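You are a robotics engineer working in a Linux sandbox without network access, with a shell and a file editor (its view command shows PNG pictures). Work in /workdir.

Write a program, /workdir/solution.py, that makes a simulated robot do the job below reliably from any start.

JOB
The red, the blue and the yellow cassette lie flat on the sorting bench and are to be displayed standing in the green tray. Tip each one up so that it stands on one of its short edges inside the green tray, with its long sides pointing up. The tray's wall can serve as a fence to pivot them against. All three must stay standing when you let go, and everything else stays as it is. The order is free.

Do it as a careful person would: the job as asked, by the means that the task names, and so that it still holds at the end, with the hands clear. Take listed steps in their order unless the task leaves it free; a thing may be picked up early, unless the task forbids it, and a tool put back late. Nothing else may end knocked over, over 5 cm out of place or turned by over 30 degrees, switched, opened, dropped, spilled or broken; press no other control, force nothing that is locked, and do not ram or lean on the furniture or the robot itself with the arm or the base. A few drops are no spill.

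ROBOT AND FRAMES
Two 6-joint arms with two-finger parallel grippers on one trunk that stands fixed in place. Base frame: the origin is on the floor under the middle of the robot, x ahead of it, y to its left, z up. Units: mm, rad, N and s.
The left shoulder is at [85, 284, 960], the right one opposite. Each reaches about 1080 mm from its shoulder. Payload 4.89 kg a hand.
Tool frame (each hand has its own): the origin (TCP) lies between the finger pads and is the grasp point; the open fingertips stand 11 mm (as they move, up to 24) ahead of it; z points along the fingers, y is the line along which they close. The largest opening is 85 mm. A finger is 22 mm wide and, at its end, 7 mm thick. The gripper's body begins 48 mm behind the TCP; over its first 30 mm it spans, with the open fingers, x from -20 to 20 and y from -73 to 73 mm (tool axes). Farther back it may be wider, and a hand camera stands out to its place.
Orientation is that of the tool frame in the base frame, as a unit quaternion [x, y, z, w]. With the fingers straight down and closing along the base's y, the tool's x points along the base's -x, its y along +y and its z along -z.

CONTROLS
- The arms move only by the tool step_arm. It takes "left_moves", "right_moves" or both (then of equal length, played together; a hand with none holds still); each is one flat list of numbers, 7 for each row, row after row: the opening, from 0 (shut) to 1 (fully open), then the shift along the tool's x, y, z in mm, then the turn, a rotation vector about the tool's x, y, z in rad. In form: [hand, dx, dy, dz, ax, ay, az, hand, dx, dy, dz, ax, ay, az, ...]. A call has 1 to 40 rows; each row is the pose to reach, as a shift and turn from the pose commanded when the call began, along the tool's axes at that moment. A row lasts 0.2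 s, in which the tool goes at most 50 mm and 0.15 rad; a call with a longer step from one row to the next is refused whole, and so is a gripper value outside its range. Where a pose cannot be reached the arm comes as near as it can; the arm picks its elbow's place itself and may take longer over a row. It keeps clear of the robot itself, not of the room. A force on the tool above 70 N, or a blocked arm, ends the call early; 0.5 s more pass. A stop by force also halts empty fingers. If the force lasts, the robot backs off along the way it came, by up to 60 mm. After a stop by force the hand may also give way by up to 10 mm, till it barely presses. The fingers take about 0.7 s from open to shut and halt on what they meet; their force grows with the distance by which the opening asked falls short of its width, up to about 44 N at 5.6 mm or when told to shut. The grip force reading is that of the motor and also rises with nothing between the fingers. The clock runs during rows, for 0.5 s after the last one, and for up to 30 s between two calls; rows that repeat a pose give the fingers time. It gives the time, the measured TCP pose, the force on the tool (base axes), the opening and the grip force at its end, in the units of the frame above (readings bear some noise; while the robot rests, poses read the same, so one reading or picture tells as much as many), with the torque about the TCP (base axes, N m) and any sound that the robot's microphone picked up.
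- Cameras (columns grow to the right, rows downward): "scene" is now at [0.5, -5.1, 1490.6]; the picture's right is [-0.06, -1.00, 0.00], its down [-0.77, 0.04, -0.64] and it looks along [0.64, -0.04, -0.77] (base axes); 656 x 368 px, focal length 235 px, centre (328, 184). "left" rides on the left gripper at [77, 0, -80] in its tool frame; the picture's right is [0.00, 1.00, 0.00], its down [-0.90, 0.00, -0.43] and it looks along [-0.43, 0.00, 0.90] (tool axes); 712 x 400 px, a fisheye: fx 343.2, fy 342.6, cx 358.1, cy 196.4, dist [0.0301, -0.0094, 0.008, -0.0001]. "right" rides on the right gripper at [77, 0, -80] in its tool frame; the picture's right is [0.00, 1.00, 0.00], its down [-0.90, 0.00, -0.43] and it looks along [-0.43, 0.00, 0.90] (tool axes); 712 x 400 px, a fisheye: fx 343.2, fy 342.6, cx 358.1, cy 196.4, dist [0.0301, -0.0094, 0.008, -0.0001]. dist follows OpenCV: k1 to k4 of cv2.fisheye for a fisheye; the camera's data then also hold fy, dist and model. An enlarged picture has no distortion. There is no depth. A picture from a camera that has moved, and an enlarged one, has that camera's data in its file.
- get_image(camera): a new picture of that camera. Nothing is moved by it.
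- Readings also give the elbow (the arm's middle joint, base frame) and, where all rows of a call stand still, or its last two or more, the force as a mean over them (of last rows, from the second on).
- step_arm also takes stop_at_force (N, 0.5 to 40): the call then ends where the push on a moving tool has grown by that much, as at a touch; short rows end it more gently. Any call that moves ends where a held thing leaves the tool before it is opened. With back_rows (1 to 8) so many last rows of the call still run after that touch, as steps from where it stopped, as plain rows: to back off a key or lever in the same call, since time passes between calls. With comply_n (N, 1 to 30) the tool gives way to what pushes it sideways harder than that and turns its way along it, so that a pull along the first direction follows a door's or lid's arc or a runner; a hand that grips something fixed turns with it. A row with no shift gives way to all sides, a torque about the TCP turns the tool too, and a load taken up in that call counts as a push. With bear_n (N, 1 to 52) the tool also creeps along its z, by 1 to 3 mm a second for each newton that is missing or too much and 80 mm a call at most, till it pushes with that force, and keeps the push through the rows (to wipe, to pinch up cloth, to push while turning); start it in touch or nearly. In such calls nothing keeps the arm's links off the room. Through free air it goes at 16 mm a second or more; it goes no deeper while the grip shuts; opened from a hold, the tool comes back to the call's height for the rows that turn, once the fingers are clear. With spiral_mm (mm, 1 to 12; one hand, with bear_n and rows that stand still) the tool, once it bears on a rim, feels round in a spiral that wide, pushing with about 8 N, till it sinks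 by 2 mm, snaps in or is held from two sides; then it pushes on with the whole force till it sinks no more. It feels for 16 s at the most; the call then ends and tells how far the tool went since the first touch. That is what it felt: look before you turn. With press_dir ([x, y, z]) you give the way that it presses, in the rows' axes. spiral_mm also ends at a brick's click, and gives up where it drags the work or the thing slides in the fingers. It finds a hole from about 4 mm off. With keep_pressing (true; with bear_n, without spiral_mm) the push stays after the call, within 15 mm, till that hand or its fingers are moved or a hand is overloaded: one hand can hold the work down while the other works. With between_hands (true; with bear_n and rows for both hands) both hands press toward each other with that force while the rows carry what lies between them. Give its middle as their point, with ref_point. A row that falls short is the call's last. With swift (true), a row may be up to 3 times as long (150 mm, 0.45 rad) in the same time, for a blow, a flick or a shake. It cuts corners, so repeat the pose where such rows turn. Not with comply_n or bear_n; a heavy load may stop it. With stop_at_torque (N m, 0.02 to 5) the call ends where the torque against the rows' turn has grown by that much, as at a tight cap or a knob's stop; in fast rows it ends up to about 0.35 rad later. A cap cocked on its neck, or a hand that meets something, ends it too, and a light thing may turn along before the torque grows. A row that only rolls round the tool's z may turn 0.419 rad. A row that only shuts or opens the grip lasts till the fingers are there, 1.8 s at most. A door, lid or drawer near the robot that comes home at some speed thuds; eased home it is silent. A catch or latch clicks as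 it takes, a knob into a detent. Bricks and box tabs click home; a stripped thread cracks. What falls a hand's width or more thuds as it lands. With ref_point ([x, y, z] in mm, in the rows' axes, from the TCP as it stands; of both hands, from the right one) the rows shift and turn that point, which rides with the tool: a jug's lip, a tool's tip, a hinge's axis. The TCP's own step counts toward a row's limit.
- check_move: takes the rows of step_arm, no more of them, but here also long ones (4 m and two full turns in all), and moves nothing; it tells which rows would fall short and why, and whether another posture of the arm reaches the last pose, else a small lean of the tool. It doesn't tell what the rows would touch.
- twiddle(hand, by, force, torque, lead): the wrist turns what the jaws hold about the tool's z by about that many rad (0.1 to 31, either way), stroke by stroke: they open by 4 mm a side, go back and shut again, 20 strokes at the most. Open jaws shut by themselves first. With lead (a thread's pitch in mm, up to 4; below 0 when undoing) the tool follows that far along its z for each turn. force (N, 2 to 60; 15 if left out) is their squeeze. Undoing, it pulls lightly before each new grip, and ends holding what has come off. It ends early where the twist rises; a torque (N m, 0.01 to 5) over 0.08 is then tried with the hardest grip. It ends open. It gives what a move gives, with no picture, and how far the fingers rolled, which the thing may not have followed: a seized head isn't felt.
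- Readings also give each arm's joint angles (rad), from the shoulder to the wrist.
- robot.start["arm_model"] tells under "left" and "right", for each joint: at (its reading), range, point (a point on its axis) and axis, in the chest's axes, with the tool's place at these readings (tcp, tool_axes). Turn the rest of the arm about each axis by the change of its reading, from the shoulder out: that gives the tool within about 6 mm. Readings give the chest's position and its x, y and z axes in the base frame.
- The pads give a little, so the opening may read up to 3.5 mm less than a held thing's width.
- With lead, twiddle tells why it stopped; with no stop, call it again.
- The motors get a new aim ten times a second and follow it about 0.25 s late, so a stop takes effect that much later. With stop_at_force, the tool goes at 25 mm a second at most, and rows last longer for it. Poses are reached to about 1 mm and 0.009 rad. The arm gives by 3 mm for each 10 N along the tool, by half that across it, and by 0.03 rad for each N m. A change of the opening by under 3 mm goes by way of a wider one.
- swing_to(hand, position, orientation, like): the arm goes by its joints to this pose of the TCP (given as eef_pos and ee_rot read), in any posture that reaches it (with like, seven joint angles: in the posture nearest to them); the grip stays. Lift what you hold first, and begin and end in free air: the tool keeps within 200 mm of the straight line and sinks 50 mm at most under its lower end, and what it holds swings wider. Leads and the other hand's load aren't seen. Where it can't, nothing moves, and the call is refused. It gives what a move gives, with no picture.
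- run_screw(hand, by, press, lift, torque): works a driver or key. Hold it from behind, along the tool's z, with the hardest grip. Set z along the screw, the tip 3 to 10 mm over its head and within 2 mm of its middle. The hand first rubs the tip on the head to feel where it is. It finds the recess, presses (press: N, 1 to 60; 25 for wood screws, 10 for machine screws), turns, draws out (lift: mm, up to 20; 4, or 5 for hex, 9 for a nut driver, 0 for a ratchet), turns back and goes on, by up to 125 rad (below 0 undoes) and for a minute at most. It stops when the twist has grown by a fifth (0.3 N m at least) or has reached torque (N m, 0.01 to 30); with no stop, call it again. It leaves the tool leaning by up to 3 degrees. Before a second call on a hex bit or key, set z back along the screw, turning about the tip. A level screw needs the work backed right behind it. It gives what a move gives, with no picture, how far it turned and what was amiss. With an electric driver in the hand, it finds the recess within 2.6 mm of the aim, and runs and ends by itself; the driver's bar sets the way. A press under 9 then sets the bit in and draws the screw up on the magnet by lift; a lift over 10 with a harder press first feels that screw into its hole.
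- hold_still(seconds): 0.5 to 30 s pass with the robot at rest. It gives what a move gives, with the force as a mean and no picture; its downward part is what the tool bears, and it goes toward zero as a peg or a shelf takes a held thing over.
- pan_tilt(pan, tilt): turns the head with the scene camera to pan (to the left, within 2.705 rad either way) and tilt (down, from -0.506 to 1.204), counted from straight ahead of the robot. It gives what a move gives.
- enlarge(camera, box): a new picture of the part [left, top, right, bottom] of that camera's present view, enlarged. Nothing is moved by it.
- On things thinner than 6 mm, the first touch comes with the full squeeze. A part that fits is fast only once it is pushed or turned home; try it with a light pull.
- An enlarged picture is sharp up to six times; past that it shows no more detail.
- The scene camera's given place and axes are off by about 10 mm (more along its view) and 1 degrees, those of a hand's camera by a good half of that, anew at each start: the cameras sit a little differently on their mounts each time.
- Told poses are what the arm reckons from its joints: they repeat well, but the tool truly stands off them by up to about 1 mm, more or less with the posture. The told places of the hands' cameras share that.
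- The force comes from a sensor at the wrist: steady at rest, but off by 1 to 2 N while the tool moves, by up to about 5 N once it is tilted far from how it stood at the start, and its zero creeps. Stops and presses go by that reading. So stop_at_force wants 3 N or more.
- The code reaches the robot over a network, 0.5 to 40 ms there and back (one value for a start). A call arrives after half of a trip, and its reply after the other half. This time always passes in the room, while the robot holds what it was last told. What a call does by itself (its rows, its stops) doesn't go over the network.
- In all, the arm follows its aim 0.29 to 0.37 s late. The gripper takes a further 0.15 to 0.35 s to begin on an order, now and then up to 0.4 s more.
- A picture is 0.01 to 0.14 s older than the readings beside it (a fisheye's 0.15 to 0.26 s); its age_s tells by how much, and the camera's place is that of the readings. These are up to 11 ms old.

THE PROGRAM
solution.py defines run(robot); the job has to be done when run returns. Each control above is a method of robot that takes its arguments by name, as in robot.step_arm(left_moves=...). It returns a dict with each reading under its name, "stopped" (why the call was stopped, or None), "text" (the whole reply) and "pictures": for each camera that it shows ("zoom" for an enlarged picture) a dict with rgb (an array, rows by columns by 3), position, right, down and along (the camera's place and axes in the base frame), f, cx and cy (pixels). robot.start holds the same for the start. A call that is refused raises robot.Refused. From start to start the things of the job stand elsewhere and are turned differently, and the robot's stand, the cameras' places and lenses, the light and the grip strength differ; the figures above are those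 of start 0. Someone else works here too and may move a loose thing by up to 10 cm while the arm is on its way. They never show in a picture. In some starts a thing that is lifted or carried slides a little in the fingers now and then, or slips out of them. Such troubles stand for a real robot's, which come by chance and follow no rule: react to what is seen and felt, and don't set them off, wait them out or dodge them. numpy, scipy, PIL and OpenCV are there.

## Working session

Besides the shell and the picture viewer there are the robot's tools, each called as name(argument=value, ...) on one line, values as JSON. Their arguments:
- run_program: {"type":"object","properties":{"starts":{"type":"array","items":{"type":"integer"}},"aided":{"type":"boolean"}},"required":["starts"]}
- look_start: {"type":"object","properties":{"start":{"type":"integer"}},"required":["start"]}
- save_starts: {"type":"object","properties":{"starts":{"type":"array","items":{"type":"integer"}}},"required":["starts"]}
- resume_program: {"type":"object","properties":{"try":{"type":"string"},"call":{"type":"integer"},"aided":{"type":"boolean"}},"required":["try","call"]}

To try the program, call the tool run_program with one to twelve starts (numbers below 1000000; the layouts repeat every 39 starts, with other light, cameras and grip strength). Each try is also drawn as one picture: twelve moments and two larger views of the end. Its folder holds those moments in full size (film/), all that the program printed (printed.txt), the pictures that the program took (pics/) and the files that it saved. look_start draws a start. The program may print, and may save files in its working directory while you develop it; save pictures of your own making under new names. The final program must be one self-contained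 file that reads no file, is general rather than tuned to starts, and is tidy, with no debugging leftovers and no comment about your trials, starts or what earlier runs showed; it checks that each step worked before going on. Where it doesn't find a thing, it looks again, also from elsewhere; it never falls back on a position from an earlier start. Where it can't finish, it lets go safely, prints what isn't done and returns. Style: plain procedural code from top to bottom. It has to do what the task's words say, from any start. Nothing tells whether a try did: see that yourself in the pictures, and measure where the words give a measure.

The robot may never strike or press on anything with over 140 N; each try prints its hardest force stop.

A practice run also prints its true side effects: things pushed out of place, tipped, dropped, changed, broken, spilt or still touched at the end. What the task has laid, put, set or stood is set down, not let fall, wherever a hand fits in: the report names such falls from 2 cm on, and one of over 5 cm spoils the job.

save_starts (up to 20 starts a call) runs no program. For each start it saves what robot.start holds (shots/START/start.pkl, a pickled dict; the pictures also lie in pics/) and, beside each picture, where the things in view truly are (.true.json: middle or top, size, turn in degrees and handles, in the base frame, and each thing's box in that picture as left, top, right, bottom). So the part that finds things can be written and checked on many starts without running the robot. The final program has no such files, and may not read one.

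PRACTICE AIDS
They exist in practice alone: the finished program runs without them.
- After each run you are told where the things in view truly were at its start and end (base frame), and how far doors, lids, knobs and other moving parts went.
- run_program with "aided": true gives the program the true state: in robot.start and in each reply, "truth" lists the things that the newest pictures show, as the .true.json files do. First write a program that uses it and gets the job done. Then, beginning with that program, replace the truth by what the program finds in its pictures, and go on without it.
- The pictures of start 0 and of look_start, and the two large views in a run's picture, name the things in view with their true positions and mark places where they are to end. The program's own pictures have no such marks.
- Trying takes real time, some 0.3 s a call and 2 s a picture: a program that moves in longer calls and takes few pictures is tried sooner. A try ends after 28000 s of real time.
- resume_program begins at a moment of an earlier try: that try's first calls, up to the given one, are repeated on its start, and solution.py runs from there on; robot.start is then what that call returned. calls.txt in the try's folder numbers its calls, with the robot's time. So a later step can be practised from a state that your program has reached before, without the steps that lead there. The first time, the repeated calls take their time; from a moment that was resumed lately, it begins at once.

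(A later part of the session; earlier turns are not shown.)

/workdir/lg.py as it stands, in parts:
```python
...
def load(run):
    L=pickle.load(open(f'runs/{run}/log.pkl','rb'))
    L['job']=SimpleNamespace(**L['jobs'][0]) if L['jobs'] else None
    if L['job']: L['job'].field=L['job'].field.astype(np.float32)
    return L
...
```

```bash
cd /workdir && cat src/p4.py
```

```text
# ---------------------------------------------------------------- moves

def tool_pose(job, hand):
    return frame(job.reading[hand + "_eef_pos"], Rotation.from_quat(job.reading[hand + "_ee_rot"]).as_matrix())


def spaced(poses, step):
    """Poses on the way through these, after the first, at most step mm apart."""
    poses = np.array(poses)
    gaps = [max(np.divide(gap_between(a, b), (step, min(0.13, step / 100)))) + 1e-6 for a, b in zip(poses, poses[1:])]
    marks = np.cumsum([0, *gaps])
    at = np.linspace(0, marks[-1], int(marks[-1]) + 2)[1:]
    turns = Slerp(marks, Rotation.from_matrix(poses[:, :3, :3]))(at).as_matrix()
    positions = np.column_stack([np.interp(at, marks, poses[:, axis, 3]) for axis in range(3)])
    return [frame(position, turn) for position, turn in zip(positions, turns)]


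def follow(job, hand, poses, step=40, **guard):
    """Move the tool through poses, step mm a row. False if it was stopped or the arm can't go that way."""
    while len(poses):
        start = tool_pose(job, hand)
        poses = spaced([start, *poses], step)
        now, poses = poses[:23], poses[23:]
        rows = [(job.opening[hand] / OPEN, *apply(inverse(start), pose[:3, 3]), *turn_between(start, pose))
                for pose in now + now[-1:]]
        moves = {hand + "_moves": np.ravel(rows).tolist()}
        short = re.search(r"fall short: row (\d+)", job.robot.check_move(**moves)["text"])
        if short:
            job.blocked[hand].append(arm_joints(hand, now[min(int(short[1]), len(now)) - 1])[0])
            return False
        job.reading = job.robot.step_arm(**moves, **guard)
        if job.reading["stopped"] or differ(tool_pose(job, hand), now[-1], 10, 0.08):
            return False
    return True


def feel_toward(job, hand, goal, step):
    """Go straight and slowly toward goal. True if the hand met something on the way."""
    return not follow(job, hand, [goal], step, stop_at_force=4)


def set_grip(job, hand, opening):
    job.opening[hand] = opening
    job.reading = job.robot.step_arm(**{hand + "_moves": [opening / OPEN, 0, 0, 0, 0, 0, 0]})


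def is_holding(job, hand):
    return abs(job.reading[hand + "_opening"] - 2 * CASSETTE[1]) < 4


def travel(job, hand, goal):
    """Take the empty hand to goal on a way that keeps clear, or else by feel. True if it got there."""
    path, room = plan_path(job, hand, goal)
    return follow(job, hand, [*path[1:-1], goal], **({"stop_at_force": 6} if room < 0 else {}))


def park(job, hand):
    goal = hand_pose((480, 520 * SIDE[hand], 1130), np.pi, 0)
    job.opening[hand] = OPEN
    return gap_between(tool_pose(job, hand), goal)[0] < 10 or travel(job, hand, goal)


def take_turn(job, hand):
    """Make this the working hand, with the other one out of the way."""
    job.hand = hand
    return all(park(job, other) for other in SIDE if other != hand)


# ---------------------------------------------------------------- looking

def look(job, hand):
    picture = job.robot.get_image(camera=hand)["pictures"][hand]
    return make_view(picture, hand, tool_pose(job, hand), job.reading[hand + "_opening"], job.mount[hand])


def cassette_boxes(job, without=None):
    return [(pose, CASSETTE + 2) for colour, pose in job.cassettes.items() if colour != without]


def view_of(job, view, colour):
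    """The view, with the tray's walls and the other cassettes known to hide what is behind them."""
    walls = [(job.tray @ frame(side * (TRAY - 3) * across), np.where(across, 4, TRAY + 1))
             for across in np.eye(3)[:2] for side in (-1, 1)]
    return dict(view, screens=walls + cassette_boxes(job, colour))


def settled(job, pose):
    """A seen cassette's pose, put level on the bench or the tray's floor if it is close to that."""
    level = TRAY_FLOOR if in_tray(job, pose) else BENCH
    if abs(pose[2, 2]) > np.cos(0.07) and pose[2, 3] < level + CASSETTE[2] + 9:
        return lying(pose[0, 3], pose[1, 3], yaw_of(pose), level)
    return pose


def facing(view, pose):
    """The half turn, if any, that brings a cassette's z to the side of the camera."""
    return frame(turn=(np.pi * (apply(inverse(pose), view["pose"][:3, 3])[2] < 0), 0, 0))


def refind(view, guess, spread=(5, 5, 3, 0.03, 0.03, 0.1), in_view=0.45):
    """A cassette's pose close to a guess, and how well its label or its outline shows there: 1 and over is sure.

    The label may be either way round, and the share in_view of the cassette has to be in view.
    """
    fits = []
    for turn in (0, np.pi):
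        flip = facing(view, guess) @ frame(turn=turn * UP)
        pose = fit_free([view], ["label", "shell"], guess @ flip, spread, (10, 7, 5, 3, 2, 2))
        (shown, label), (_, shell) = (support(view, kind, pose) for kind in ("label", "shell"))
        fits.append((pose @ flip, max(label / 0.5, shell / 0.7) * (shown > in_view)))
        if label > 0.55:
            return fits[-1]
    return max(fits, key=lambda fit: fit[1])


def best_sighting(job, group):
    return settled(job, max((refind(view, pose) for view, pose in group), key=lambda fit: fit[1])[0])


def survey_views(job):
    """Rows of pictures over the whole bench; each survey takes them from other places."""
    rows, aside = [], (0, 48, -24)[job.surveys % 3]
    for hand, s in SIDE.items():
        near = [hand_pose((660 + 35 * (-1) ** k, s * (500 - 95 * k + aside), 1090), np.pi, 0.14) for k in range(6)]
        far = [hand_pose((880 + 35 * (-1) ** k, s * (30 + 95 * k + aside), 1070), s * (0.09 * k - 0.55), 0.66)
               for k in range(7)]
        job.opening[hand] = OPEN
        if take_turn(job, hand):
            rows += [[look(job, hand) for pose in stations if travel(job, hand, pose)] for stations in (near, far)]
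    job.surveys += 1
    return rows


def survey(job):
    """Look over the whole bench for the tray, the cassettes and the clutter."""
    rows = survey_views(job)
    views = [view for row in rows for view in row]
    labels = {}
    for group in find_lying(views, "label"):
        names = [label_colour(view, pose) for view, pose in group]
        labels.setdefault(max(COLOURS, key=names.count), group)
    if len(labels) > job.calibrated_on:
        job.mount, job.calibrated_on = calibrate(list(labels.values())), len(labels)
        for view in views:
            view["pose"] = view["told"] @ job.mount[view["hand"]]
    tray = find_tray(views)
    if tray is None:
        return
    job.tray = tray
    standing = [colour for colour in COLOURS if colour not in unfinished(job) and colour not in labels]
    job.cassettes = {colour: job.cassettes[colour] for colour in standing}
    job.cassettes.update({colour: best_sighting(job, group) for colour, group in labels.items()})
    if missing(job):
        for group in find_lying([view_of(job, view, None) for view in views], "shell"):
            if len(group) > 1 and missing(job) and is_free(job, group[0][1]):
                job.cassettes[missing(job)[0]] = best_sighting(job, group)
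    pairs = [stereo(first, second) for row in rows for first, second in zip(row, row[1:])]
    known = [(tray, TRAY), (tray, TRAY + (-20, -20, 70))] + [(pose, CASSETTE) for pose in job.cassettes.values()]
    job.field, job.bench = distance_field(height_map(raised_points(pairs)), known), bench_map(pairs)
    for colour in standing:
        sight(job, colour)


def is_free(job, pose, colour=None):
    """True unless a known cassette, other than this colour's, already is at the pose."""
    return all(gap_between(pose, other)[0] > 25 for other, _ in cassette_boxes(job, colour))


def find_near(job, view, colour):
    """A cassette's pose in about the plane in which it was last seen, or None."""
    view = view_of(job, view, colour)
    pose, surety = refind(view, job.cassettes[colour])
    if surety >= 1.2:
        return pose
    plane = job.cassettes[colour] @ facing(view, job.cassettes[colour])
    fits = [(pose, surety)] + [refind(view, guess) for edges in (LABEL, SHELL + (0, 0, CASSETTE[2], 0, 0, 0))
                               for guess in match_plane(view, edges, plane, 3, 144)]
    fits = [(pose, surety) for pose, surety in fits if surety >= 1 and is_free(job, pose, colour)]
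    return max(fits, key=lambda fit: fit[1])[0] if fits else None


def lookouts(job, hand, target):
    """Tool poses that show a cassette's face aslant, out of the glare: the nearest, then from other sides."""
    poses = np.array([hand_pose(target[:3, 3], yaw, lean) @ frame((12, 0, -237))
                      for yaw in np.radians(np.arange(0, 360, 15)) for lean in (0.9, -0.25, -0.6)])
    eyes = apply(inverse(target), ball_centres(poses, CAMERA[None])[:, 0])
    poses = poses[(arm_room(job, hand, poses, OPEN) > 25) & (abs(eyes[:, 2]) > 0.6 * np.linalg.norm(eyes, axis=1))]
    way = abs(arm_joints(hand, poses)[0] - arm_joints(hand, tool_pose(job, hand))[0]).sum(1)
    chosen = []
    for pose in poses[np.argsort(way)]:
        if all(np.linalg.norm(apply(pose, CAMERA) - apply(other, CAMERA)) > 150 for other in chosen):
            chosen.append(pose)
    return chosen[:3]


def sight(job, colour):
    """Find a cassette again, from here or else from elsewhere. Forget its place if it isn't seen."""
    hand = job.hand
    pose = find_near(job, look(job, hand), colour)
    for lookout in lookouts(job, hand, job.cassettes[colour]):
        if pose is None and travel(job, hand, lookout):
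            pose = find_near(job, look(job, hand), colour)
    if pose is None:
        forget(job, colour)
        return False
    job.cassettes[colour] = settled(job, pose)
    return True


def held_pose(job, view, colour, held):
    """Where a cassette sits in the hand now; as before if the view doesn't show it there."""
    view, fits = view_of(job, view, colour), [(held, 1)]
    for along, pivot in itertools.product((0, 10, -10, 20, -20), np.radians((0, 12, -12, 24, -24))):
        guess = view["tool"] @ frame(turn=(0, pivot, 0)) @ held @ frame((along, 0, 0))
        pose, surety = refind(view, guess, (6, 2, 3, 0.02, 0.08, 0.03), 0.7)
        pose = inverse(view["tool"]) @ pose
        if not differ(pose, gripped(pose), 6, 0.15):
            fits.append((gripped(pose), surety))
            if surety >= 1.2:
                break
    return max(fits, key=lambda fit: fit[1])[0]


def tray_moved(job, view):
    """Bring the tray's pose up to date. True if it has changed."""
    view = dict(view, screens=cassette_boxes(job))
    tray, share = fit_tray([view], job.tray, (10, 6, 4, 3))
    if share < 0.55:
        tray = find_tray([view], job.tray)
    if tray is None or not differ(tray, job.tray, 11, 0.08):
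        return False
    job.tray = tray
    return True


# ---------------------------------------------------------------- the steps

def approach(job, hand, colour, tool):
    """Hover over a tool pose planned on a cassette and look. The pose as seen from there, or None if it has moved."""
    before = job.cassettes[colour]
    if not (take_turn(job, hand) and travel(job, hand, hover_over(tool))):
        job.failed.append((hand, tool))
        return None
    if not sight(job, colour) or differ(before, job.cassettes[colour], 9, 0.1):
        return None
    if differ(tool_pose(job, hand), hover_over(tool), 8, 0.05) and not travel(job, hand, hover_over(tool)):
        return None
    return job.cassettes[colour] @ inverse(before) @ tool


def slide(job, colour, hand, opening, stroke, end):
    """Press the fingertips on a cassette and draw it over the bench."""
    job.opening[hand] = opening
    start = approach(job, hand, colour, stroke[0])
    if start is None:
        return
    if not feel_toward(job, hand, shifted(start, 8 * UP), 5) and feel_toward(job, hand, shifted(start, -7 * UP), 1.5):
        touch = tool_pose(job, hand)
        if abs(touch[2, 3] - start[2, 3]) < 5:
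            follow(job, hand, [shifted(touch, -UP * (5 if opening > 50 else 3.5))])
            sunk = UP * (tool_pose(job, hand)[2, 3] - start[2, 3])
            follow(job, hand, [shifted(pose, sunk) for pose in stroke[1:]], 5, stop_at_force=25)
            job.cassettes[colour] = end
    lifted = shifted(tool_pose(job, hand), 10 * UP)
    follow(job, hand, [lifted, hover_over(shifted(lifted, -5 * UP))], 10)
    sight(job, colour)


def pick(job, colour, hand, planned):
    """Close the fingers on a cassette where it lies. Its pose in the tool frame, or None."""
    job.opening[hand] = OPEN
    tool = approach(job, hand, colour, planned)
    if tool is None:
        return None
    hover = hover_over(tool)
    if follow(job, hand, [hover], 20) and not feel_toward(job, hand, shifted(tool, 0.3 * (hover - tool)[:3, 3]), 5):
        feel_toward(job, hand, tool, 2.5)
    reached = tool_pose(job, hand)
    if gap_between(reached, tool)[0] < 4.5:
        set_grip(job, hand, 0)
        if is_holding(job, hand):
            return gripped(inverse(reached) @ job.cassettes[colour])
        set_grip(job, hand, OPEN)
    job.failed.append((hand, planned))
    follow(job, hand, [hover], 10)
    return None


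def bring(job, colour, hand, held):
    """Tip a held cassette up and carry it over a free place in the tray. That place or None, and its pose in the hand."""
    for _ in range(6):
        place, room = plan_stand(job, hand, held, colour)
        way = plan_carry(job, hand, colour, held, tool_pose(job, hand) @ held, shifted(place, OVER_RIM * UP))[0]
        arrived = follow(job, hand, way)
        if not is_holding(job, hand):
            break
        view = look(job, hand)
        held = held_pose(job, view, colour, held)
        job.cassettes[colour] = view["tool"] @ held
        fits = grasp_room(job, hand, (place @ inverse(held))[None], colour)[0] > min(room, 10) - 4
        if not tray_moved(job, view) and arrived and fits:
            return place, held
    return None, held


def set_down(job, colour, hand, held, place):
    """Lower a held cassette till it rests on the tray's floor, upright; it may shift in the fingers meanwhile."""
    for _ in range(5):
        tool = place @ inverse(held)
        above = max(job.cassettes[colour][2, 3] - place[2, 3], 14)
        follow(job, hand, [shifted(tool, above * UP), shifted(tool, 14 * UP)], 15)
        touched = is_holding(job, hand) and feel_toward(job, hand, shifted(tool, -15 * UP), 1.8)
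        if not is_holding(job, hand):
            break
        view = look(job, hand)
        held = held_pose(job, view, colour, held)
        job.cassettes[colour] = view["tool"] @ held
        if touched and abs(job.cassettes[colour][2, 0]) > np.cos(np.radians(2.5)):
            return True
    return False


def stand(job, colour, hand, held):
    """Stand a held cassette in the tray, let go and see that it stays. Failing that, put it down where it is."""
    place, held = bring(job, colour, hand, held)
    if (place is None or not set_down(job, colour, hand, held, place)) and is_holding(job, hand):
        feel_toward(job, hand, shifted(tool_pose(job, hand), -200 * UP), 3)
        job.cassettes[colour] = tool_pose(job, hand) @ held
    kept = is_holding(job, hand)
    set_grip(job, hand, OPEN)
    if kept:
        follow(job, hand, [hover_over(tool_pose(job, hand))], 8)
        sight(job, colour)
    else:
        job.cassettes[colour] = tool_pose(job, hand) @ held
        forget(job, colour)


def forget(job, colour):
    """Mark a cassette as one to search for."""
    job.last_seen[colour] = job.cassettes.pop(colour)


def missing(job):
    return [colour for colour in COLOURS if colour not in job.cassettes]


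def unfinished(job):
    return [colour for colour in COLOURS if colour in missing(job) or not stands_in_tray(job, job.cassettes[colour])]


def work_on(job, colour):
    """Take the next step on a cassette: slide it to where there is room, or pick it up and stand it."""
    job.steps[colour] += 1
    hand, tool, room = plan_grasp(job, colour)
    stroke = plan_slide(job, colour) if room < (9 if job.steps[colour] <= 4 else 3) else None
    if stroke:
        slide(job, colour, *stroke)
    elif room < -3:
        job.steps[colour] += 4
        forget(job, colour)
    else:
        held = pick(job, colour, hand, tool)
        if held is not None:
            stand(job, colour, hand, held)


def next_colour(job):
    """One that lies in the tray, else the farthest; one that gives trouble waits. None if there is none to try."""
    colours = [colour for colour in unfinished(job) if colour in job.cassettes and job.steps[colour] < 15]
    return min(colours, default=None, key=lambda colour: (
        job.steps[colour] // 5, not in_tray(job, job.cassettes[colour]), -job.cassettes[colour][0, 3]))


def run(robot):
    job = SimpleNamespace(robot=robot, reading=robot.start, hand="left", opening=dict.fromkeys(SIDE, OPEN),
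                          mount=dict.fromkeys(SIDE, frame()), calibrated_on=0, surveys=0, tray=frame(), cassettes={},
                          field=np.full(GRID_SHAPE, 300, np.float32), bench=None, failed=[], last_seen={},
                          blocked={hand: [] for hand in SIDE},
                          steps=dict.fromkeys(COLOURS, 0))
    while True:
        if missing(job) and job.surveys < 8:
            survey(job)
        elif next_colour(job):
            work_on(job, next_colour(job))
        elif unfinished(job) or all([sight(job, colour) for colour in COLOURS]) and not unfinished(job):
            break
    for hand in SIDE:
        park(job, hand)
    for colour in unfinished(job):
        print(f"Not done: the {colour} cassette does not stand in the tray.")
```

```bash
cd /workdir && cat fr.py && cat t21.py && cat src/dev.py && cat lg.py && cat x6.py && cat t13.py && cat t22.py
```

```text
DEBUG=[]
def darkening(views, points):
    """At each point of a block, the direction in which the views turn darker, summed over the views."""
    field = np.zeros(points.shape, np.float32)
    for view in views:
        pixels = project(view, points)
        bright = sample(cv2.GaussianBlur(view["channels"][..., 0], (0, 0), 1.2), pixels)
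        slope = np.stack(np.gradient(bright), -1)
        weight = sample(cv2.erode(view["free"], np.ones((7, 7))), pixels)
        field -= slope * (weight / (np.linalg.norm(slope, axis=-1) + 3 + 0.06 * bright))[..., None]
    return field


def find_resting(views, near, count=24):
    """Cassettes that stand, lean or lie round a point, each as (surety, pose), surest first."""
    cell, reach, border = 3.0, 64, 21
    origin = np.array([near[0] - cell * (reach + border), near[1] - cell * (reach + border), BENCH])
    points = origin + cell * np.moveaxis(np.indices((2 * (reach + border), 2 * (reach + border), 42)), 0, -1)
    field = np.ascontiguousarray(darkening(views, points).transpose(2, 3, 0, 1))
    edges = np.array([(x, y, side * (CASSETTE[2] - 1), nx, ny, -side) for side in (-1, 1) for x, y, _, nx, ny, _ in SHELL[::3]])
    tilts = [(0, 0)] + [pair for t in range(15, 91, 15) for pair in ((t, 0), (0, t))]
    guesses = []
    for yaw, (pitch, roll) in itertools.product(range(0, 360, 10), tilts):
        if yaw >= 180 and (pitch + roll) % 90 == 0:
            continue
        turn = Rotation.from_euler("ZYX", (yaw, pitch, roll), degrees=True).as_matrix()
        pose = frame((cell * border, cell * border, 2 + abs(turn[2]) @ CASSETTE), turn)
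        score = np.zeros((2 * reach, 2 * reach), np.float32)
        for (x, y, z), inward in zip(np.rint(apply(pose, edges[:, :3]) / cell).astype(int), edges[:, 3:] @ turn.T):
            score += np.tensordot(inward.astype(np.float32), field[z, :, x:x + 2 * reach, y:y + 2 * reach], 1)
        for _ in range(3):
            x, y = np.unravel_index(np.argmax(score), score.shape)
            guesses.append((score[x, y], shifted(pose, origin + (cell * x, cell * y, 0))))
            score[max(x - 10, 0):x + 11, max(y - 10, 0):y + 11] = 0
    chosen = []
    DEBUG[:] = sorted(guesses, key=lambda guess: -guess[0])
    for _, pose in sorted(guesses, key=lambda guess: -guess[0]):
        if len(chosen) < count and sum(gap_between(pose, other)[0] < 30 for other in chosen) < 3:
            chosen.append(pose)
    fits = []
    for pose in chosen:
        eyes = [apply(inverse(pose), view["pose"][:3, 3]) for view in views]
        good = [view for view, eye in zip(views, eyes) if abs(eye[2]) > 0.25 * np.linalg.norm(eye)
                and np.linalg.norm(eye) < 520 and support(view, "shell", pose)[0] > 0.5]
        if len(good) > 2:
            pose = fit_free(good, ["shell"], pose, (8, 8, 8, 0.15, 0.15, 0.15), (8, 6, 4, 3, 2))
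            fits.append((np.mean(sorted(support(view, "shell", pose)[1] for view in good)[-3:]), pose, len(good)))
    return sorted(fits, key=lambda fit: -fit[0])
from lg import *
exec(open('fr.py').read())
def one(run):
    L=load(run); job=SimpleNamespace(**L['jobs'][-1]); n=len(L['views'])
    idx=range(n-26,n) if run.startswith('018') else range(36,62) if run.endswith('6') else range(195,221)
    job.cassettes={}
    V=[view_of(job,view(L,i,job.mount[L['views'][i]['hand']]),None) for i in idx]
    T={}
    for i in idx:
        for t in L['views'][i]['truth'] or []:
            if t['name']=='cassette' and t['centre'][2]>700: T[tuple(t['centre'])]=t
    s=run
    for c,t in T.items():
        if t['tilt']==0 and c[2]==806: continue
        t0=time.time(); F=find_resting(V,np.array(c)+(40,-50,0))
        true=[(f,np.linalg.norm(f[1][:3,3]-c)) for f in F if np.linalg.norm(f[1][:3,3]-c)<15]
        false=[f for f in F if min(np.linalg.norm(f[1][:3,3]-np.array(o)) for o in T)>=15]
        rank=[(k,round(float(g[0]))) for k,g in enumerate(DEBUG) if np.linalg.norm(g[1][:3,3]-c)<10 and abs(np.degrees(np.arccos(abs(g[1][2,2])))-min(t['tilt'],180-t['tilt']))<12][:1]
        s+=f"\n rank{rank} top{DEBUG[0][0]:.0f}   {c} tilt {t['tilt']} t{time.time()-t0:.0f}: "+(' '.join(f"T {f[0]:.2f} n{f[2]} e{e:.1f} tilt{np.degrees(np.arccos(abs(f[1][2,2]))):.0f}" for f,e in true[:1]))+'  false '+' '.join(f"{f[0]:.2f}@{f[1][:3,3].round()}" for f in false[:2])
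    return s
from multiprocessing import Pool
cv2.setNumThreads(1)
with Pool(2) as P:
    for s in P.imap(one,sys.argv[1:] or ['018_start%d'%i for i in (0,2,7,9,10,11,12,13)]+['015_start6','015_start1']): print(s,flush=True)


# ---- dev logging
import pickle, time, traceback
np.set_printoptions(precision=1, suppress=True, linewidth=200)
_LOG = dict(views=[], jobs=[])
_N = [0]
_LINES = []
_EV = []
def _p(*a): _LINES.append(f"[{_N[0]}] " + " ".join(str(x) for x in a))
def _fmt(x):
    if isinstance(x, np.ndarray) and x.shape == (4, 4):
        return f"<{x[0,3]:.1f},{x[1,3]:.1f},{x[2,3]:.1f} yaw{np.degrees(yaw_of(x)):.0f} xz{np.degrees(np.arcsin(np.clip(x[2,0],-1,1))):.1f} zz{x[2,2]:.2f}>"
    if isinstance(x, np.ndarray): return f"arr{x.shape}"
    if isinstance(x, (tuple, list)): return "(" + ",".join(_fmt(y) for y in x[:6]) + ")"
    if isinstance(x, (float, np.floating)): return f"{x:.1f}"
    if isinstance(x, (SimpleNamespace, dict)): return ""
    return str(x)
def _wrap(name):
    f = globals()[name]
    def g(*a, **k):
        r = f(*a, **k)
        _p(name, *[_fmt(x) for x in a], "->", _fmt(r))
        if name == "slide": _EV.append("slide-" + a[1][0])
        if name == "pick": _EV.append(("pick-" if r is not None else "NOPICK-") + a[1][0])
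        if name == "sight" and not r: _EV.append("UNSEEN-" + a[1][0])
        if name == "tray_moved" and r: _EV.append("traymoved")
        if name == "set_down": _EV.append("set")
        if name == "held_pose" and r is a[3]: _EV.append("noheld")
        if name == "travel" and not r: _EV.append("TRAVELFAIL")
        if name in ("flatten", "push_over"): _EV.append(name)
        return r
    globals()[name] = g
for _n in "plan_grasp plan_slide find_near held_pose pick slide bring set_down sight tray_moved approach flatten push_over find_tilted".split():
    if _n in globals(): _wrap(_n)
_tr = travel
def travel(job, hand, goal):
    r = _tr(job, hand, goal)
    if not r: _EV.append("TRAVELFAIL"); _p("travel failed", hand, _fmt(goal), _fmt(tool_pose(job, hand)))
    return r
_look = look
def look(job, hand):
    v = _look(job, hand)
    _LOG["views"].append({k: x for k, x in v.items() if k not in ("channels", "free")} | dict(opening=job.reading[hand + "_opening"], truth=_LOG.get("truth"), call=_N[0]))
    if not _LOG.get("surveying"):
        _p(f"look #{len(_LOG['views']) - 1}", hand, _fmt(v["tool"]), job.reading[hand + "_opening"], [(t["name"][0], t["centre"], t["yaw"], t.get("tilt")) for t in _LOG.get("truth") or [] if t["name"] in ("cassette", "tray")])
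    return v
_pp = plan_path
def plan_path(job, hand, goal):
    r = _pp(job, hand, goal)
    if r[1] < 3: _p("   tight path", round(r[1], 1), _fmt(goal), "top", r[0][:, 2, 3].max().round())
    return r
_br = bring
def bring(job, colour, hand, held):
    global plan_carry
    keep = plan_carry
    def logged(*a):
        r = keep(*a)
        _p("   carry room %.1f cost %.1f" % r[1:], " ".join(f"{np.degrees(tipping(a[3], w @ a[3])[2]):.0f}/{tipping(a[3], w @ a[3])[0][2] - 800:.0f}" for w in r[0]))
        return r
    plan_carry = logged
    r = _br(job, colour, hand, held)
    plan_carry = keep
    return r
_svv = survey_views
def survey_views(job):
    _LOG["surveying"] = True
    _p("survey from view", len(_LOG["views"]))
    r = _svv(job)
    _LOG["surveying"] = False
    return r
_sv = survey
def survey(job):
    _sv(job)
    _EV.append("survey%d" % len(job.cassettes))
    _p("survey", {c: _fmt(p) for c, p in job.cassettes.items()}, _fmt(job.tray), [m[:3, 3] for m in job.mount.values()])
    _LOG["jobs"].append({k: (x.astype(np.float16) if k == "field" else pickle.loads(pickle.dumps(x))) for k, x in vars(job).items() if k not in ("robot", "reading")})
class _Robot:
    def __init__(s, r): s.r = r; s.start = r.start; s.Refused = r.Refused
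    def __getattr__(s, n):
        def call(**k):
            _N[0] += 1
            r = getattr(s.r, n)(**k)
            if n == "get_image": _LOG["truth"] = r.get("truth")
            if r.get("stopped"):
                h = "left" if "left_moves" in k else "right"
                _p(f"  stop t={r.get('time')}", r["stopped"], r[h + "_eef_pos"], r[h + "_contact_force"], r[h + "_opening"])
                if "left the tool" in r["stopped"]: _EV.append("DROP")
                elif "stop_at_force" not in k: _EV.append("STOP")
            if "sound" in r and r["sound"]: _p("  sound", r["sound"])
            return r
        return call
_run = run
def run(robot):
    try:
        _run(_Robot(robot))
    except Exception:
        print(traceback.format_exc())
    print(" ".join(_EV))
    open("log.txt", "w").write("\n".join(_LINES) + "\n")
    pickle.dump(_LOG, open("log.pkl", "wb"))
import pickle,sys,time,json
from types import SimpleNamespace
exec(''.join(open(f'src/p{i}.py').read() for i in (1,2,3,4)))
np.set_printoptions(precision=1,suppress=True,linewidth=200)
def load(run):
    L=pickle.load(open(f'runs/{run}/log.pkl','rb'))
    L['job']=SimpleNamespace(**L['jobs'][0]) if L['jobs'] else None
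    if L['job']: L['job'].field=L['job'].field.astype(np.float32)
    return L
def view(L,i,mount=None):
    v=L['views'][i]
    m=inverse(v['told'])@v['pose'] if mount is None else mount
    return make_view(v,v['hand'],v['tool'],v['opening'],m)
def draw(v,poses,kind='label',label=''):
    im=v['rgb'][:,:,::-1].copy(); im[v['free']==0]//=2
    for p in poses:
        for u in project(v,apply(p,edges_of(kind,p,v)[:,:3])): cv2.circle(im,(int(round(u[0])),int(round(u[1]))),1,(0,255,0),-1)
    cv2.putText(im,label,(5,20),0,.6,(0,255,255),2)
    return im
def sheet(ims,out='v/a.png',cols=2):
    while len(ims)%cols: ims.append(ims[0]*0)
    cv2.imwrite(out,np.vstack([np.hstack(ims[i:i+cols]) for i in range(0,len(ims),cols)]))

# ---- practice: open the fingers at a random moment of each carry, to collect fallen cassettes
def _run(robot):
    job = SimpleNamespace(robot=robot, reading=robot.start, hand="left", opening=dict.fromkeys(SIDE, OPEN),
                          mount=dict.fromkeys(SIDE, frame()), calibrated_on=0, surveys=0, tray=frame(), cassettes={},
                          field=np.full(GRID_SHAPE, 300, np.float32), bench=None, failed=[], last_seen={}, blocked={hand: [] for hand in SIDE},
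                          steps=dict.fromkeys(COLOURS, 0))
    rng=np.random.default_rng(int(robot.start['left_eef_pos'][0]*10))
    survey(job)
    for colour in ('yellow','blue','red'):
        hand,tool,room=plan_grasp(job,colour)
        if room<9: continue
        held=pick(job,colour,hand,tool)
        if held is None: continue
        place,_=plan_stand(job,hand,held,colour)
        way=spaced([tool_pose(job,hand),*plan_carry(job,hand,colour,held,tool_pose(job,hand)@held,shifted(place,OVER_RIM*UP))[0]],40)
        k=min(len(way),int(len(way)*rng.uniform(0.55,1.12)))
        follow(job,hand,way[:max(k-4,1)])
        start=tool_pose(job,hand)
        now=spaced([start,*way[max(k-4,1):k+2],way[min(k+1,len(way)-1)]],40)
        rows=[(0.85 if i>=2 else 0, *apply(inverse(start), p[:3, 3]), *turn_between(start, p)) for i,p in enumerate(now+now[-1:]*4)]
        job.reading=robot.step_arm(**{hand+'_moves':np.ravel(rows).tolist()})
        set_grip(job,hand,OPEN)
        job.cassettes[colour]=tool_pose(job,hand)@held
        forget(job,colour)
        follow(job,hand,[raised(hand,tool_pose(job,hand),80)])
    survey(job)
    T={}
    for v in _LOG['views'][-26:]:
        for t in v['truth'] or []:
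            if t['name']=='cassette': T[tuple(t['centre'])]=(t['centre'],t['tilt'])
    print(list(T.values()))
from lg import *
import os
def rebuild(run):
    f=f'runs/{run}/H.npy'
    L=load(run); job=L['job']
    if not os.path.exists(f):
        V=[view(L,i,job.mount[L['views'][i]['hand']]) for i in range(26)]
        rows=[V[:6],V[6:13],V[13:19],V[19:]]
        np.save(f,height_map(raised_points([stereo(a,b) for r in rows for a,b in zip(r,r[1:])])))
    H=np.load(f)
    job.field=distance_field(H,[(job.tray,TRAY)]+[(p,CASSETTE) for p in job.cassettes.values()])
    return job,H
if __name__=='__main__':
  for run in sys.argv[1:]:
    job,H=rebuild(run); print(run)
    for c in sorted(job.cassettes,key=lambda c:-job.cassettes[c][0,3]):
        for k in range(4):
            t=time.time();hand,tool,room=plan_grasp(job,c)
            p=job.cassettes[c]
            print('  ',c[0],p[:2,3].round(),round(np.degrees(yaw_of(p))),hand[0],'lean',round(np.degrees(np.arcsin(tool[2,0]))),'yaw',round(np.degrees(yaw_of(tool))),'room',round(room,1),'t',round(time.time()-t,1),end=' ')
            if room>=9: break
            b=plan_slide(job,c)
            if b is None: print('no slide',end=' ');break
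            print('slide',b[0][0],b[1]); job.cassettes[c]=b[3]
        held=inverse(tool)@job.cassettes[c]
        pl,r=plan_stand(job,hand,held,c)
        W,rm,cost=plan_carry(job,hand,c,held,job.cassettes[c],shifted(pl,OVER_RIM*UP)); job.cassettes[c]=pl
        print('cost',round(cost,1),'room',round(rm),' '.join(f"{np.degrees(tipping(held,w@held)[2]):.0f}/{tipping(held,w@held)[0][2]-800:.0f}" for w in W[:11]),len(W))
from lg import *
ims=[]
for run,c in (('018_start0',(744,255,850)),('018_start11',(780,19,850)),('018_start2',(830,-40,845))):
    L=load(run); job=SimpleNamespace(**L['jobs'][-1]); n=len(L['views'])
    V=[view(L,i,job.mount[L['views'][i]['hand']]) for i in range(n-26,n)]
    row=[]
    for v in sorted(V,key=lambda v:np.linalg.norm(v['pose'][:3,3]-c)):
        u=project(v,np.array(c,float))
        if 60<u[0]<650 and 30<u[1]<370 and v['free'][int(u[1]),int(u[0])]:
            im=v['rgb'][:,:,::-1].copy(); im[v['free']==0]//=2
            row.append(cv2.getRectSubPix(im,(170,170),tuple(map(float,u))))
    ims+=(row+[row[0]*0]*8)[:8]
sheet(ims,cols=8)
```

```bash
cd /workdir && ls shots | head -50 | tr '\n' ' '; ls runs | tr '\n' ' '; python3 - <<'E'
import json,glob
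for s in range(39):
    T={}
    for f in glob.glob(f'shots/{s}/pics/*.true.json')+glob.glob(f'shots/{s}/*.true.json'):
        d=json.load(open(f))
        d=d if isinstance(d,list) else d.get('things',d)
        for t in d:
            if t['name'] in('cassette','tray'): T[tuple(t['centre'])]=t
    print(s,' '.join(f"{t['name'][0]}({c[0]:.0f},{c[1]:.0f},{t['yaw']:.0f})" for c,t in sorted(T.items(),key=lambda k:(k[1]['name'],k[0][1]))))
E
```

```text
0 1 10 11 12 13 14 15 16 17 18 19 2 20 21 22 23 24 25 26 27 28 29 3 30 31 32 33 34 35 36 37 38 4 5 6 7 8 9 003_start20 004_start20 005_start20 006_start20 007_start0 007_start10 007_start20 007_start21 007_start3 007_start30 007_start31 007_start37 007_start4 007_start8 008_start0 008_start20 008_start21 008_start4 009_start0 009_start1 009_start2 009_start3 009_start5 009_start6 009_start7 009_start8 010_start6 011_start1 012_start1 013_start1 014_start1 015_start1 015_start20 015_start21 015_start3 015_start4 015_start5 015_start6 015_start8 016_start1 017_start0 017_start2 017_start7 018_start0 018_start10 018_start11 018_start12 018_start13 018_start2 018_start7 018_start9 0 c(757,-252,-153) c(903,26,-83) c(729,489,-68) t(701,20,-75)
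1 c(786,-365,170) c(974,-11,15) c(654,268,166) t(750,-41,-131)
2 c(816,-424,104) c(955,-42,7) c(768,247,143) t(740,-42,95)
3 c(841,-190,100) c(1086,-161,-164) c(731,230,164) t(733,20,93)
4 c(777,-397,111) c(1073,-217,-121) c(757,188,-132) t(735,-28,9)
5 c(728,-375,-112) c(987,-35,176) c(714,373,65) t(705,6,61)
6 c(749,-438,3) c(994,-39,84) c(724,457,-152) t(694,-38,2)
7 c(761,-211,180) c(921,-23,-82) c(713,492,148) t(702,26,-155)
8 c(815,-282,-12) c(1072,-113,-154) c(735,254,-91) t(681,51,-94)
9 c(815,-315,-132) c(1032,-155,-116) c(810,399,160) t(833,-30,-92)
10 c(686,-355,102) c(950,-141,7) c(768,471,144) t(771,-151,-93)
11 c(811,-164,170) c(893,-45,119) c(761,560,124) t(695,249,81)
12 c(825,-150,143) c(660,-146,102) c(640,355,-173) t(725,124,177)
13 c(677,-226,32) c(957,-48,-164) c(642,366,98) t(755,143,95)
14 c(806,-170,-90) c(947,-50,59) c(785,488,42) t(723,60,-15)
15 c(744,-89,118) c(956,37,11) c(778,410,-159) t(758,133,172)
16 c(795,-287,117) c(924,-103,105) c(700,318,-95) t(755,79,-1)
17 c(757,-274,-101) c(1038,-153,77) c(780,323,55) t(714,84,-25)
18 c(741,-229,152) c(978,-6,7) c(840,259,99) t(757,37,-1)
19 c(737,-342,96) c(1018,-5,-163) c(816,286,105) t(737,58,97)
20 c(697,-260,-179) c(1097,-201,-75) c(683,364,-140) t(767,-34,85)
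21 c(877,-163,-148) c(561,-21,9) c(934,289,111) t(715,204,-82)
22 c(784,-247,111) c(1055,-107,-20) c(803,240,-4) t(752,11,-94)
23 c(669,-239,139) c(965,11,-48) c(773,397,62) t(748,11,7)
24 c(822,-289,173) c(998,-20,126) c(696,355,-163) t(785,13,13)
25 c(866,-285,-179) c(1041,-80,174) c(810,410,-74) t(783,97,63)
26 c(841,-393,-116) c(1019,-179,-7) c(779,419,-177) t(753,-36,-19)
27 c(749,-196,65) c(949,-103,176) c(709,379,-34) t(733,64,22)
28 c(770,-392,-61) c(977,-110,107) c(700,293,-178) t(804,7,98)
29 c(738,-318,103) c(815,-176,135) c(784,380,-67) t(701,94,-176)
30 c(1078,-165,69) c(818,-136,111) c(676,395,-81) t(751,112,-148)
31 c(651,-303,-147) c(1087,-213,-18) c(678,368,173) t(720,116,-55)
32 c(791,-319,-52) c(1007,38,-98) c(795,366,157) t(791,97,-93)
33 c(667,-261,127) c(999,-120,117) c(792,328,-98) t(728,-43,-24)
34 c(710,-344,138) c(1011,-3,93) c(887,237,43) t(799,4,30)
35 c(718,-367,-24) c(987,-94,30) c(791,479,12) t(789,59,-87)
36 c(820,-285,-71) c(1047,-105,-96) c(646,315,176) t(783,13,-179)
37 c(849,-271,96) c(1081,-199,18) c(704,389,-99) t(731,92,117)
38 c(705,-155,32) c(930,10,-156) c(708,236,65) t(698,54,179)
```

```bash
cd /workdir && OMP_NUM_THREADS=1 python3 t21.py 2>&1 | cut -c1-200
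```

```text
018_start0
 rank[(0, 419)] top419   (744.0, 255.0, 850.0) tilt 90 t6: T 0.82 n4 e2.0 tilt89  false 0.60@[777.  11. 814.] 0.60@[777.  11. 814.]
 rank[(0, 579)] top579   (801.0, -216.0, 850.0) tilt 90 t7: T 0.89 n6 e1.1 tilt90  false 0.53@[ 931. -250.  832.] 0.50@[ 938. -252.  823.]
 rank[] top580   (767.0, -12.0, 810.0) tilt 0 t7:   false 0.60@[777.  11. 814.] 0.59@[777.  11. 814.]
018_start2
 rank[(4, 425)] top571   (808.0, -73.0, 836.0) tilt 90 t7: T 0.74 n6 e0.6 tilt89  false 0.59@[831. -68. 815.] 0.52@[831. -69. 815.]
 rank[(918, 193)] top443   (789.0, -185.0, 858.0) tilt 90 t7: T 0.25 n8 e13.9 tilt88  false 0.64@[823. -70. 822.] 0.56@[831. -68. 815.]
 rank[(0, 574)] top574   (864.0, -13.0, 850.0) tilt 90 t6:   false 0.54@[831. -69. 816.] 0.54@[924. 126. 824.]
018_start7
 rank[(1, 400)] top414   (712.0, 242.0, 850.0) tilt 90 t7: T 0.88 n4 e2.4 tilt89  false 0.57@[922. 168. 825.] 0.57@[807.  26. 838.]
 rank[(7, 345)] top400   (685.0, 74.0, 810.0) tilt 180 t7: T 0.93 n7 e1.1 tilt2  false 0.57@[922. 168. 825.] 0.57@[807.  26. 838.]
018_start9
 rank[(46, 329)] top456   (848.0, -66.0, 817.0) tilt 7 t7: T 0.89 n10 e1.6 tilt8  false 0.45@[786.  51. 816.] 0.44@[860.  35. 823.]
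 rank[] top459   (861.0, 19.0, 810.0) tilt 180 t6: T 0.75 n10 e7.7 tilt2  false 0.42@[793.  62. 832.] 0.42@[886.  90. 835.]
018_start10
 rank[(0, 487)] top487   (789.0, 253.0, 806.0) tilt 180 t6: T 0.94 n8 e1.3 tilt1  false 0.64@[784. 279. 808.] 0.58@[918. 118. 829.]
 rank[(0, 539)] top539   (798.0, -148.0, 854.0) tilt 90 t6: T 0.85 n6 e1.8 tilt89  false 0.50@[822. -58. 836.] 0.45@[ 953. -174.  837.]
018_start11
 rank[(8, 270)] top319   (716.0, 476.0, 850.0) tilt 90 t6: T 0.85 n3 e2.2 tilt90  false 0.58@[929. 244. 815.] 0.53@[908. 238. 839.]
 rank[(0, 622)] top622   (780.0, 19.0, 850.0) tilt 90 t7: T 0.97 n9 e2.4 tilt90  false 0.53@[919.  56. 827.] 0.52@[ 936. -203.  823.]
018_start12
 rank[(0, 478)] top478   (677.0, -47.0, 850.0) tilt 90 t6: T 0.84 n6 e2.9 tilt90  false 0.39@[ 869. -203.  822.] 0.37@[ 868. -206.  829.]
018_start13
 rank[(0, 472)] top472   (697.0, 152.0, 810.0) tilt 180 t6: T 0.88 n9 e0.4 tilt1  false 0.47@[914. 214. 833.] 0.38@[778.  27. 834.]
015_start6
 rank[(0, 469)] top469   (762.0, -301.0, 850.0) tilt 90 t7: T 0.90 n7 e2.3 tilt90  false 0.44@[ 939. -265.  818.] 0.42@[ 930. -298.  831.]
 rank[(0, 496)] top496   (744.0, 0.0, 854.0) tilt 90 t7: T 0.84 n10 e3.0 tilt90  false 0.45@[912. 140. 834.] 0.38@[763.  21. 820.]
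015_start1
 rank[(75, 301)] top406   (896.0, -49.0, 837.0) tilt 152 t7: T 0.34 n9 e12.5 tilt13  false 0.56@[837. -87. 812.] 0.54@[ 982. -145.  831.]
 rank[] top409   (850.0, -100.0, 810.0) tilt 0 t7:   false 0.59@[837. -87. 812.] 0.51@[813. -88. 836.]
 rank[] top406   (954.0, -114.0, 810.0) tilt 0 t6:   false 0.55@[837. -87. 812.] 0.53@[814. -88. 837.]
```

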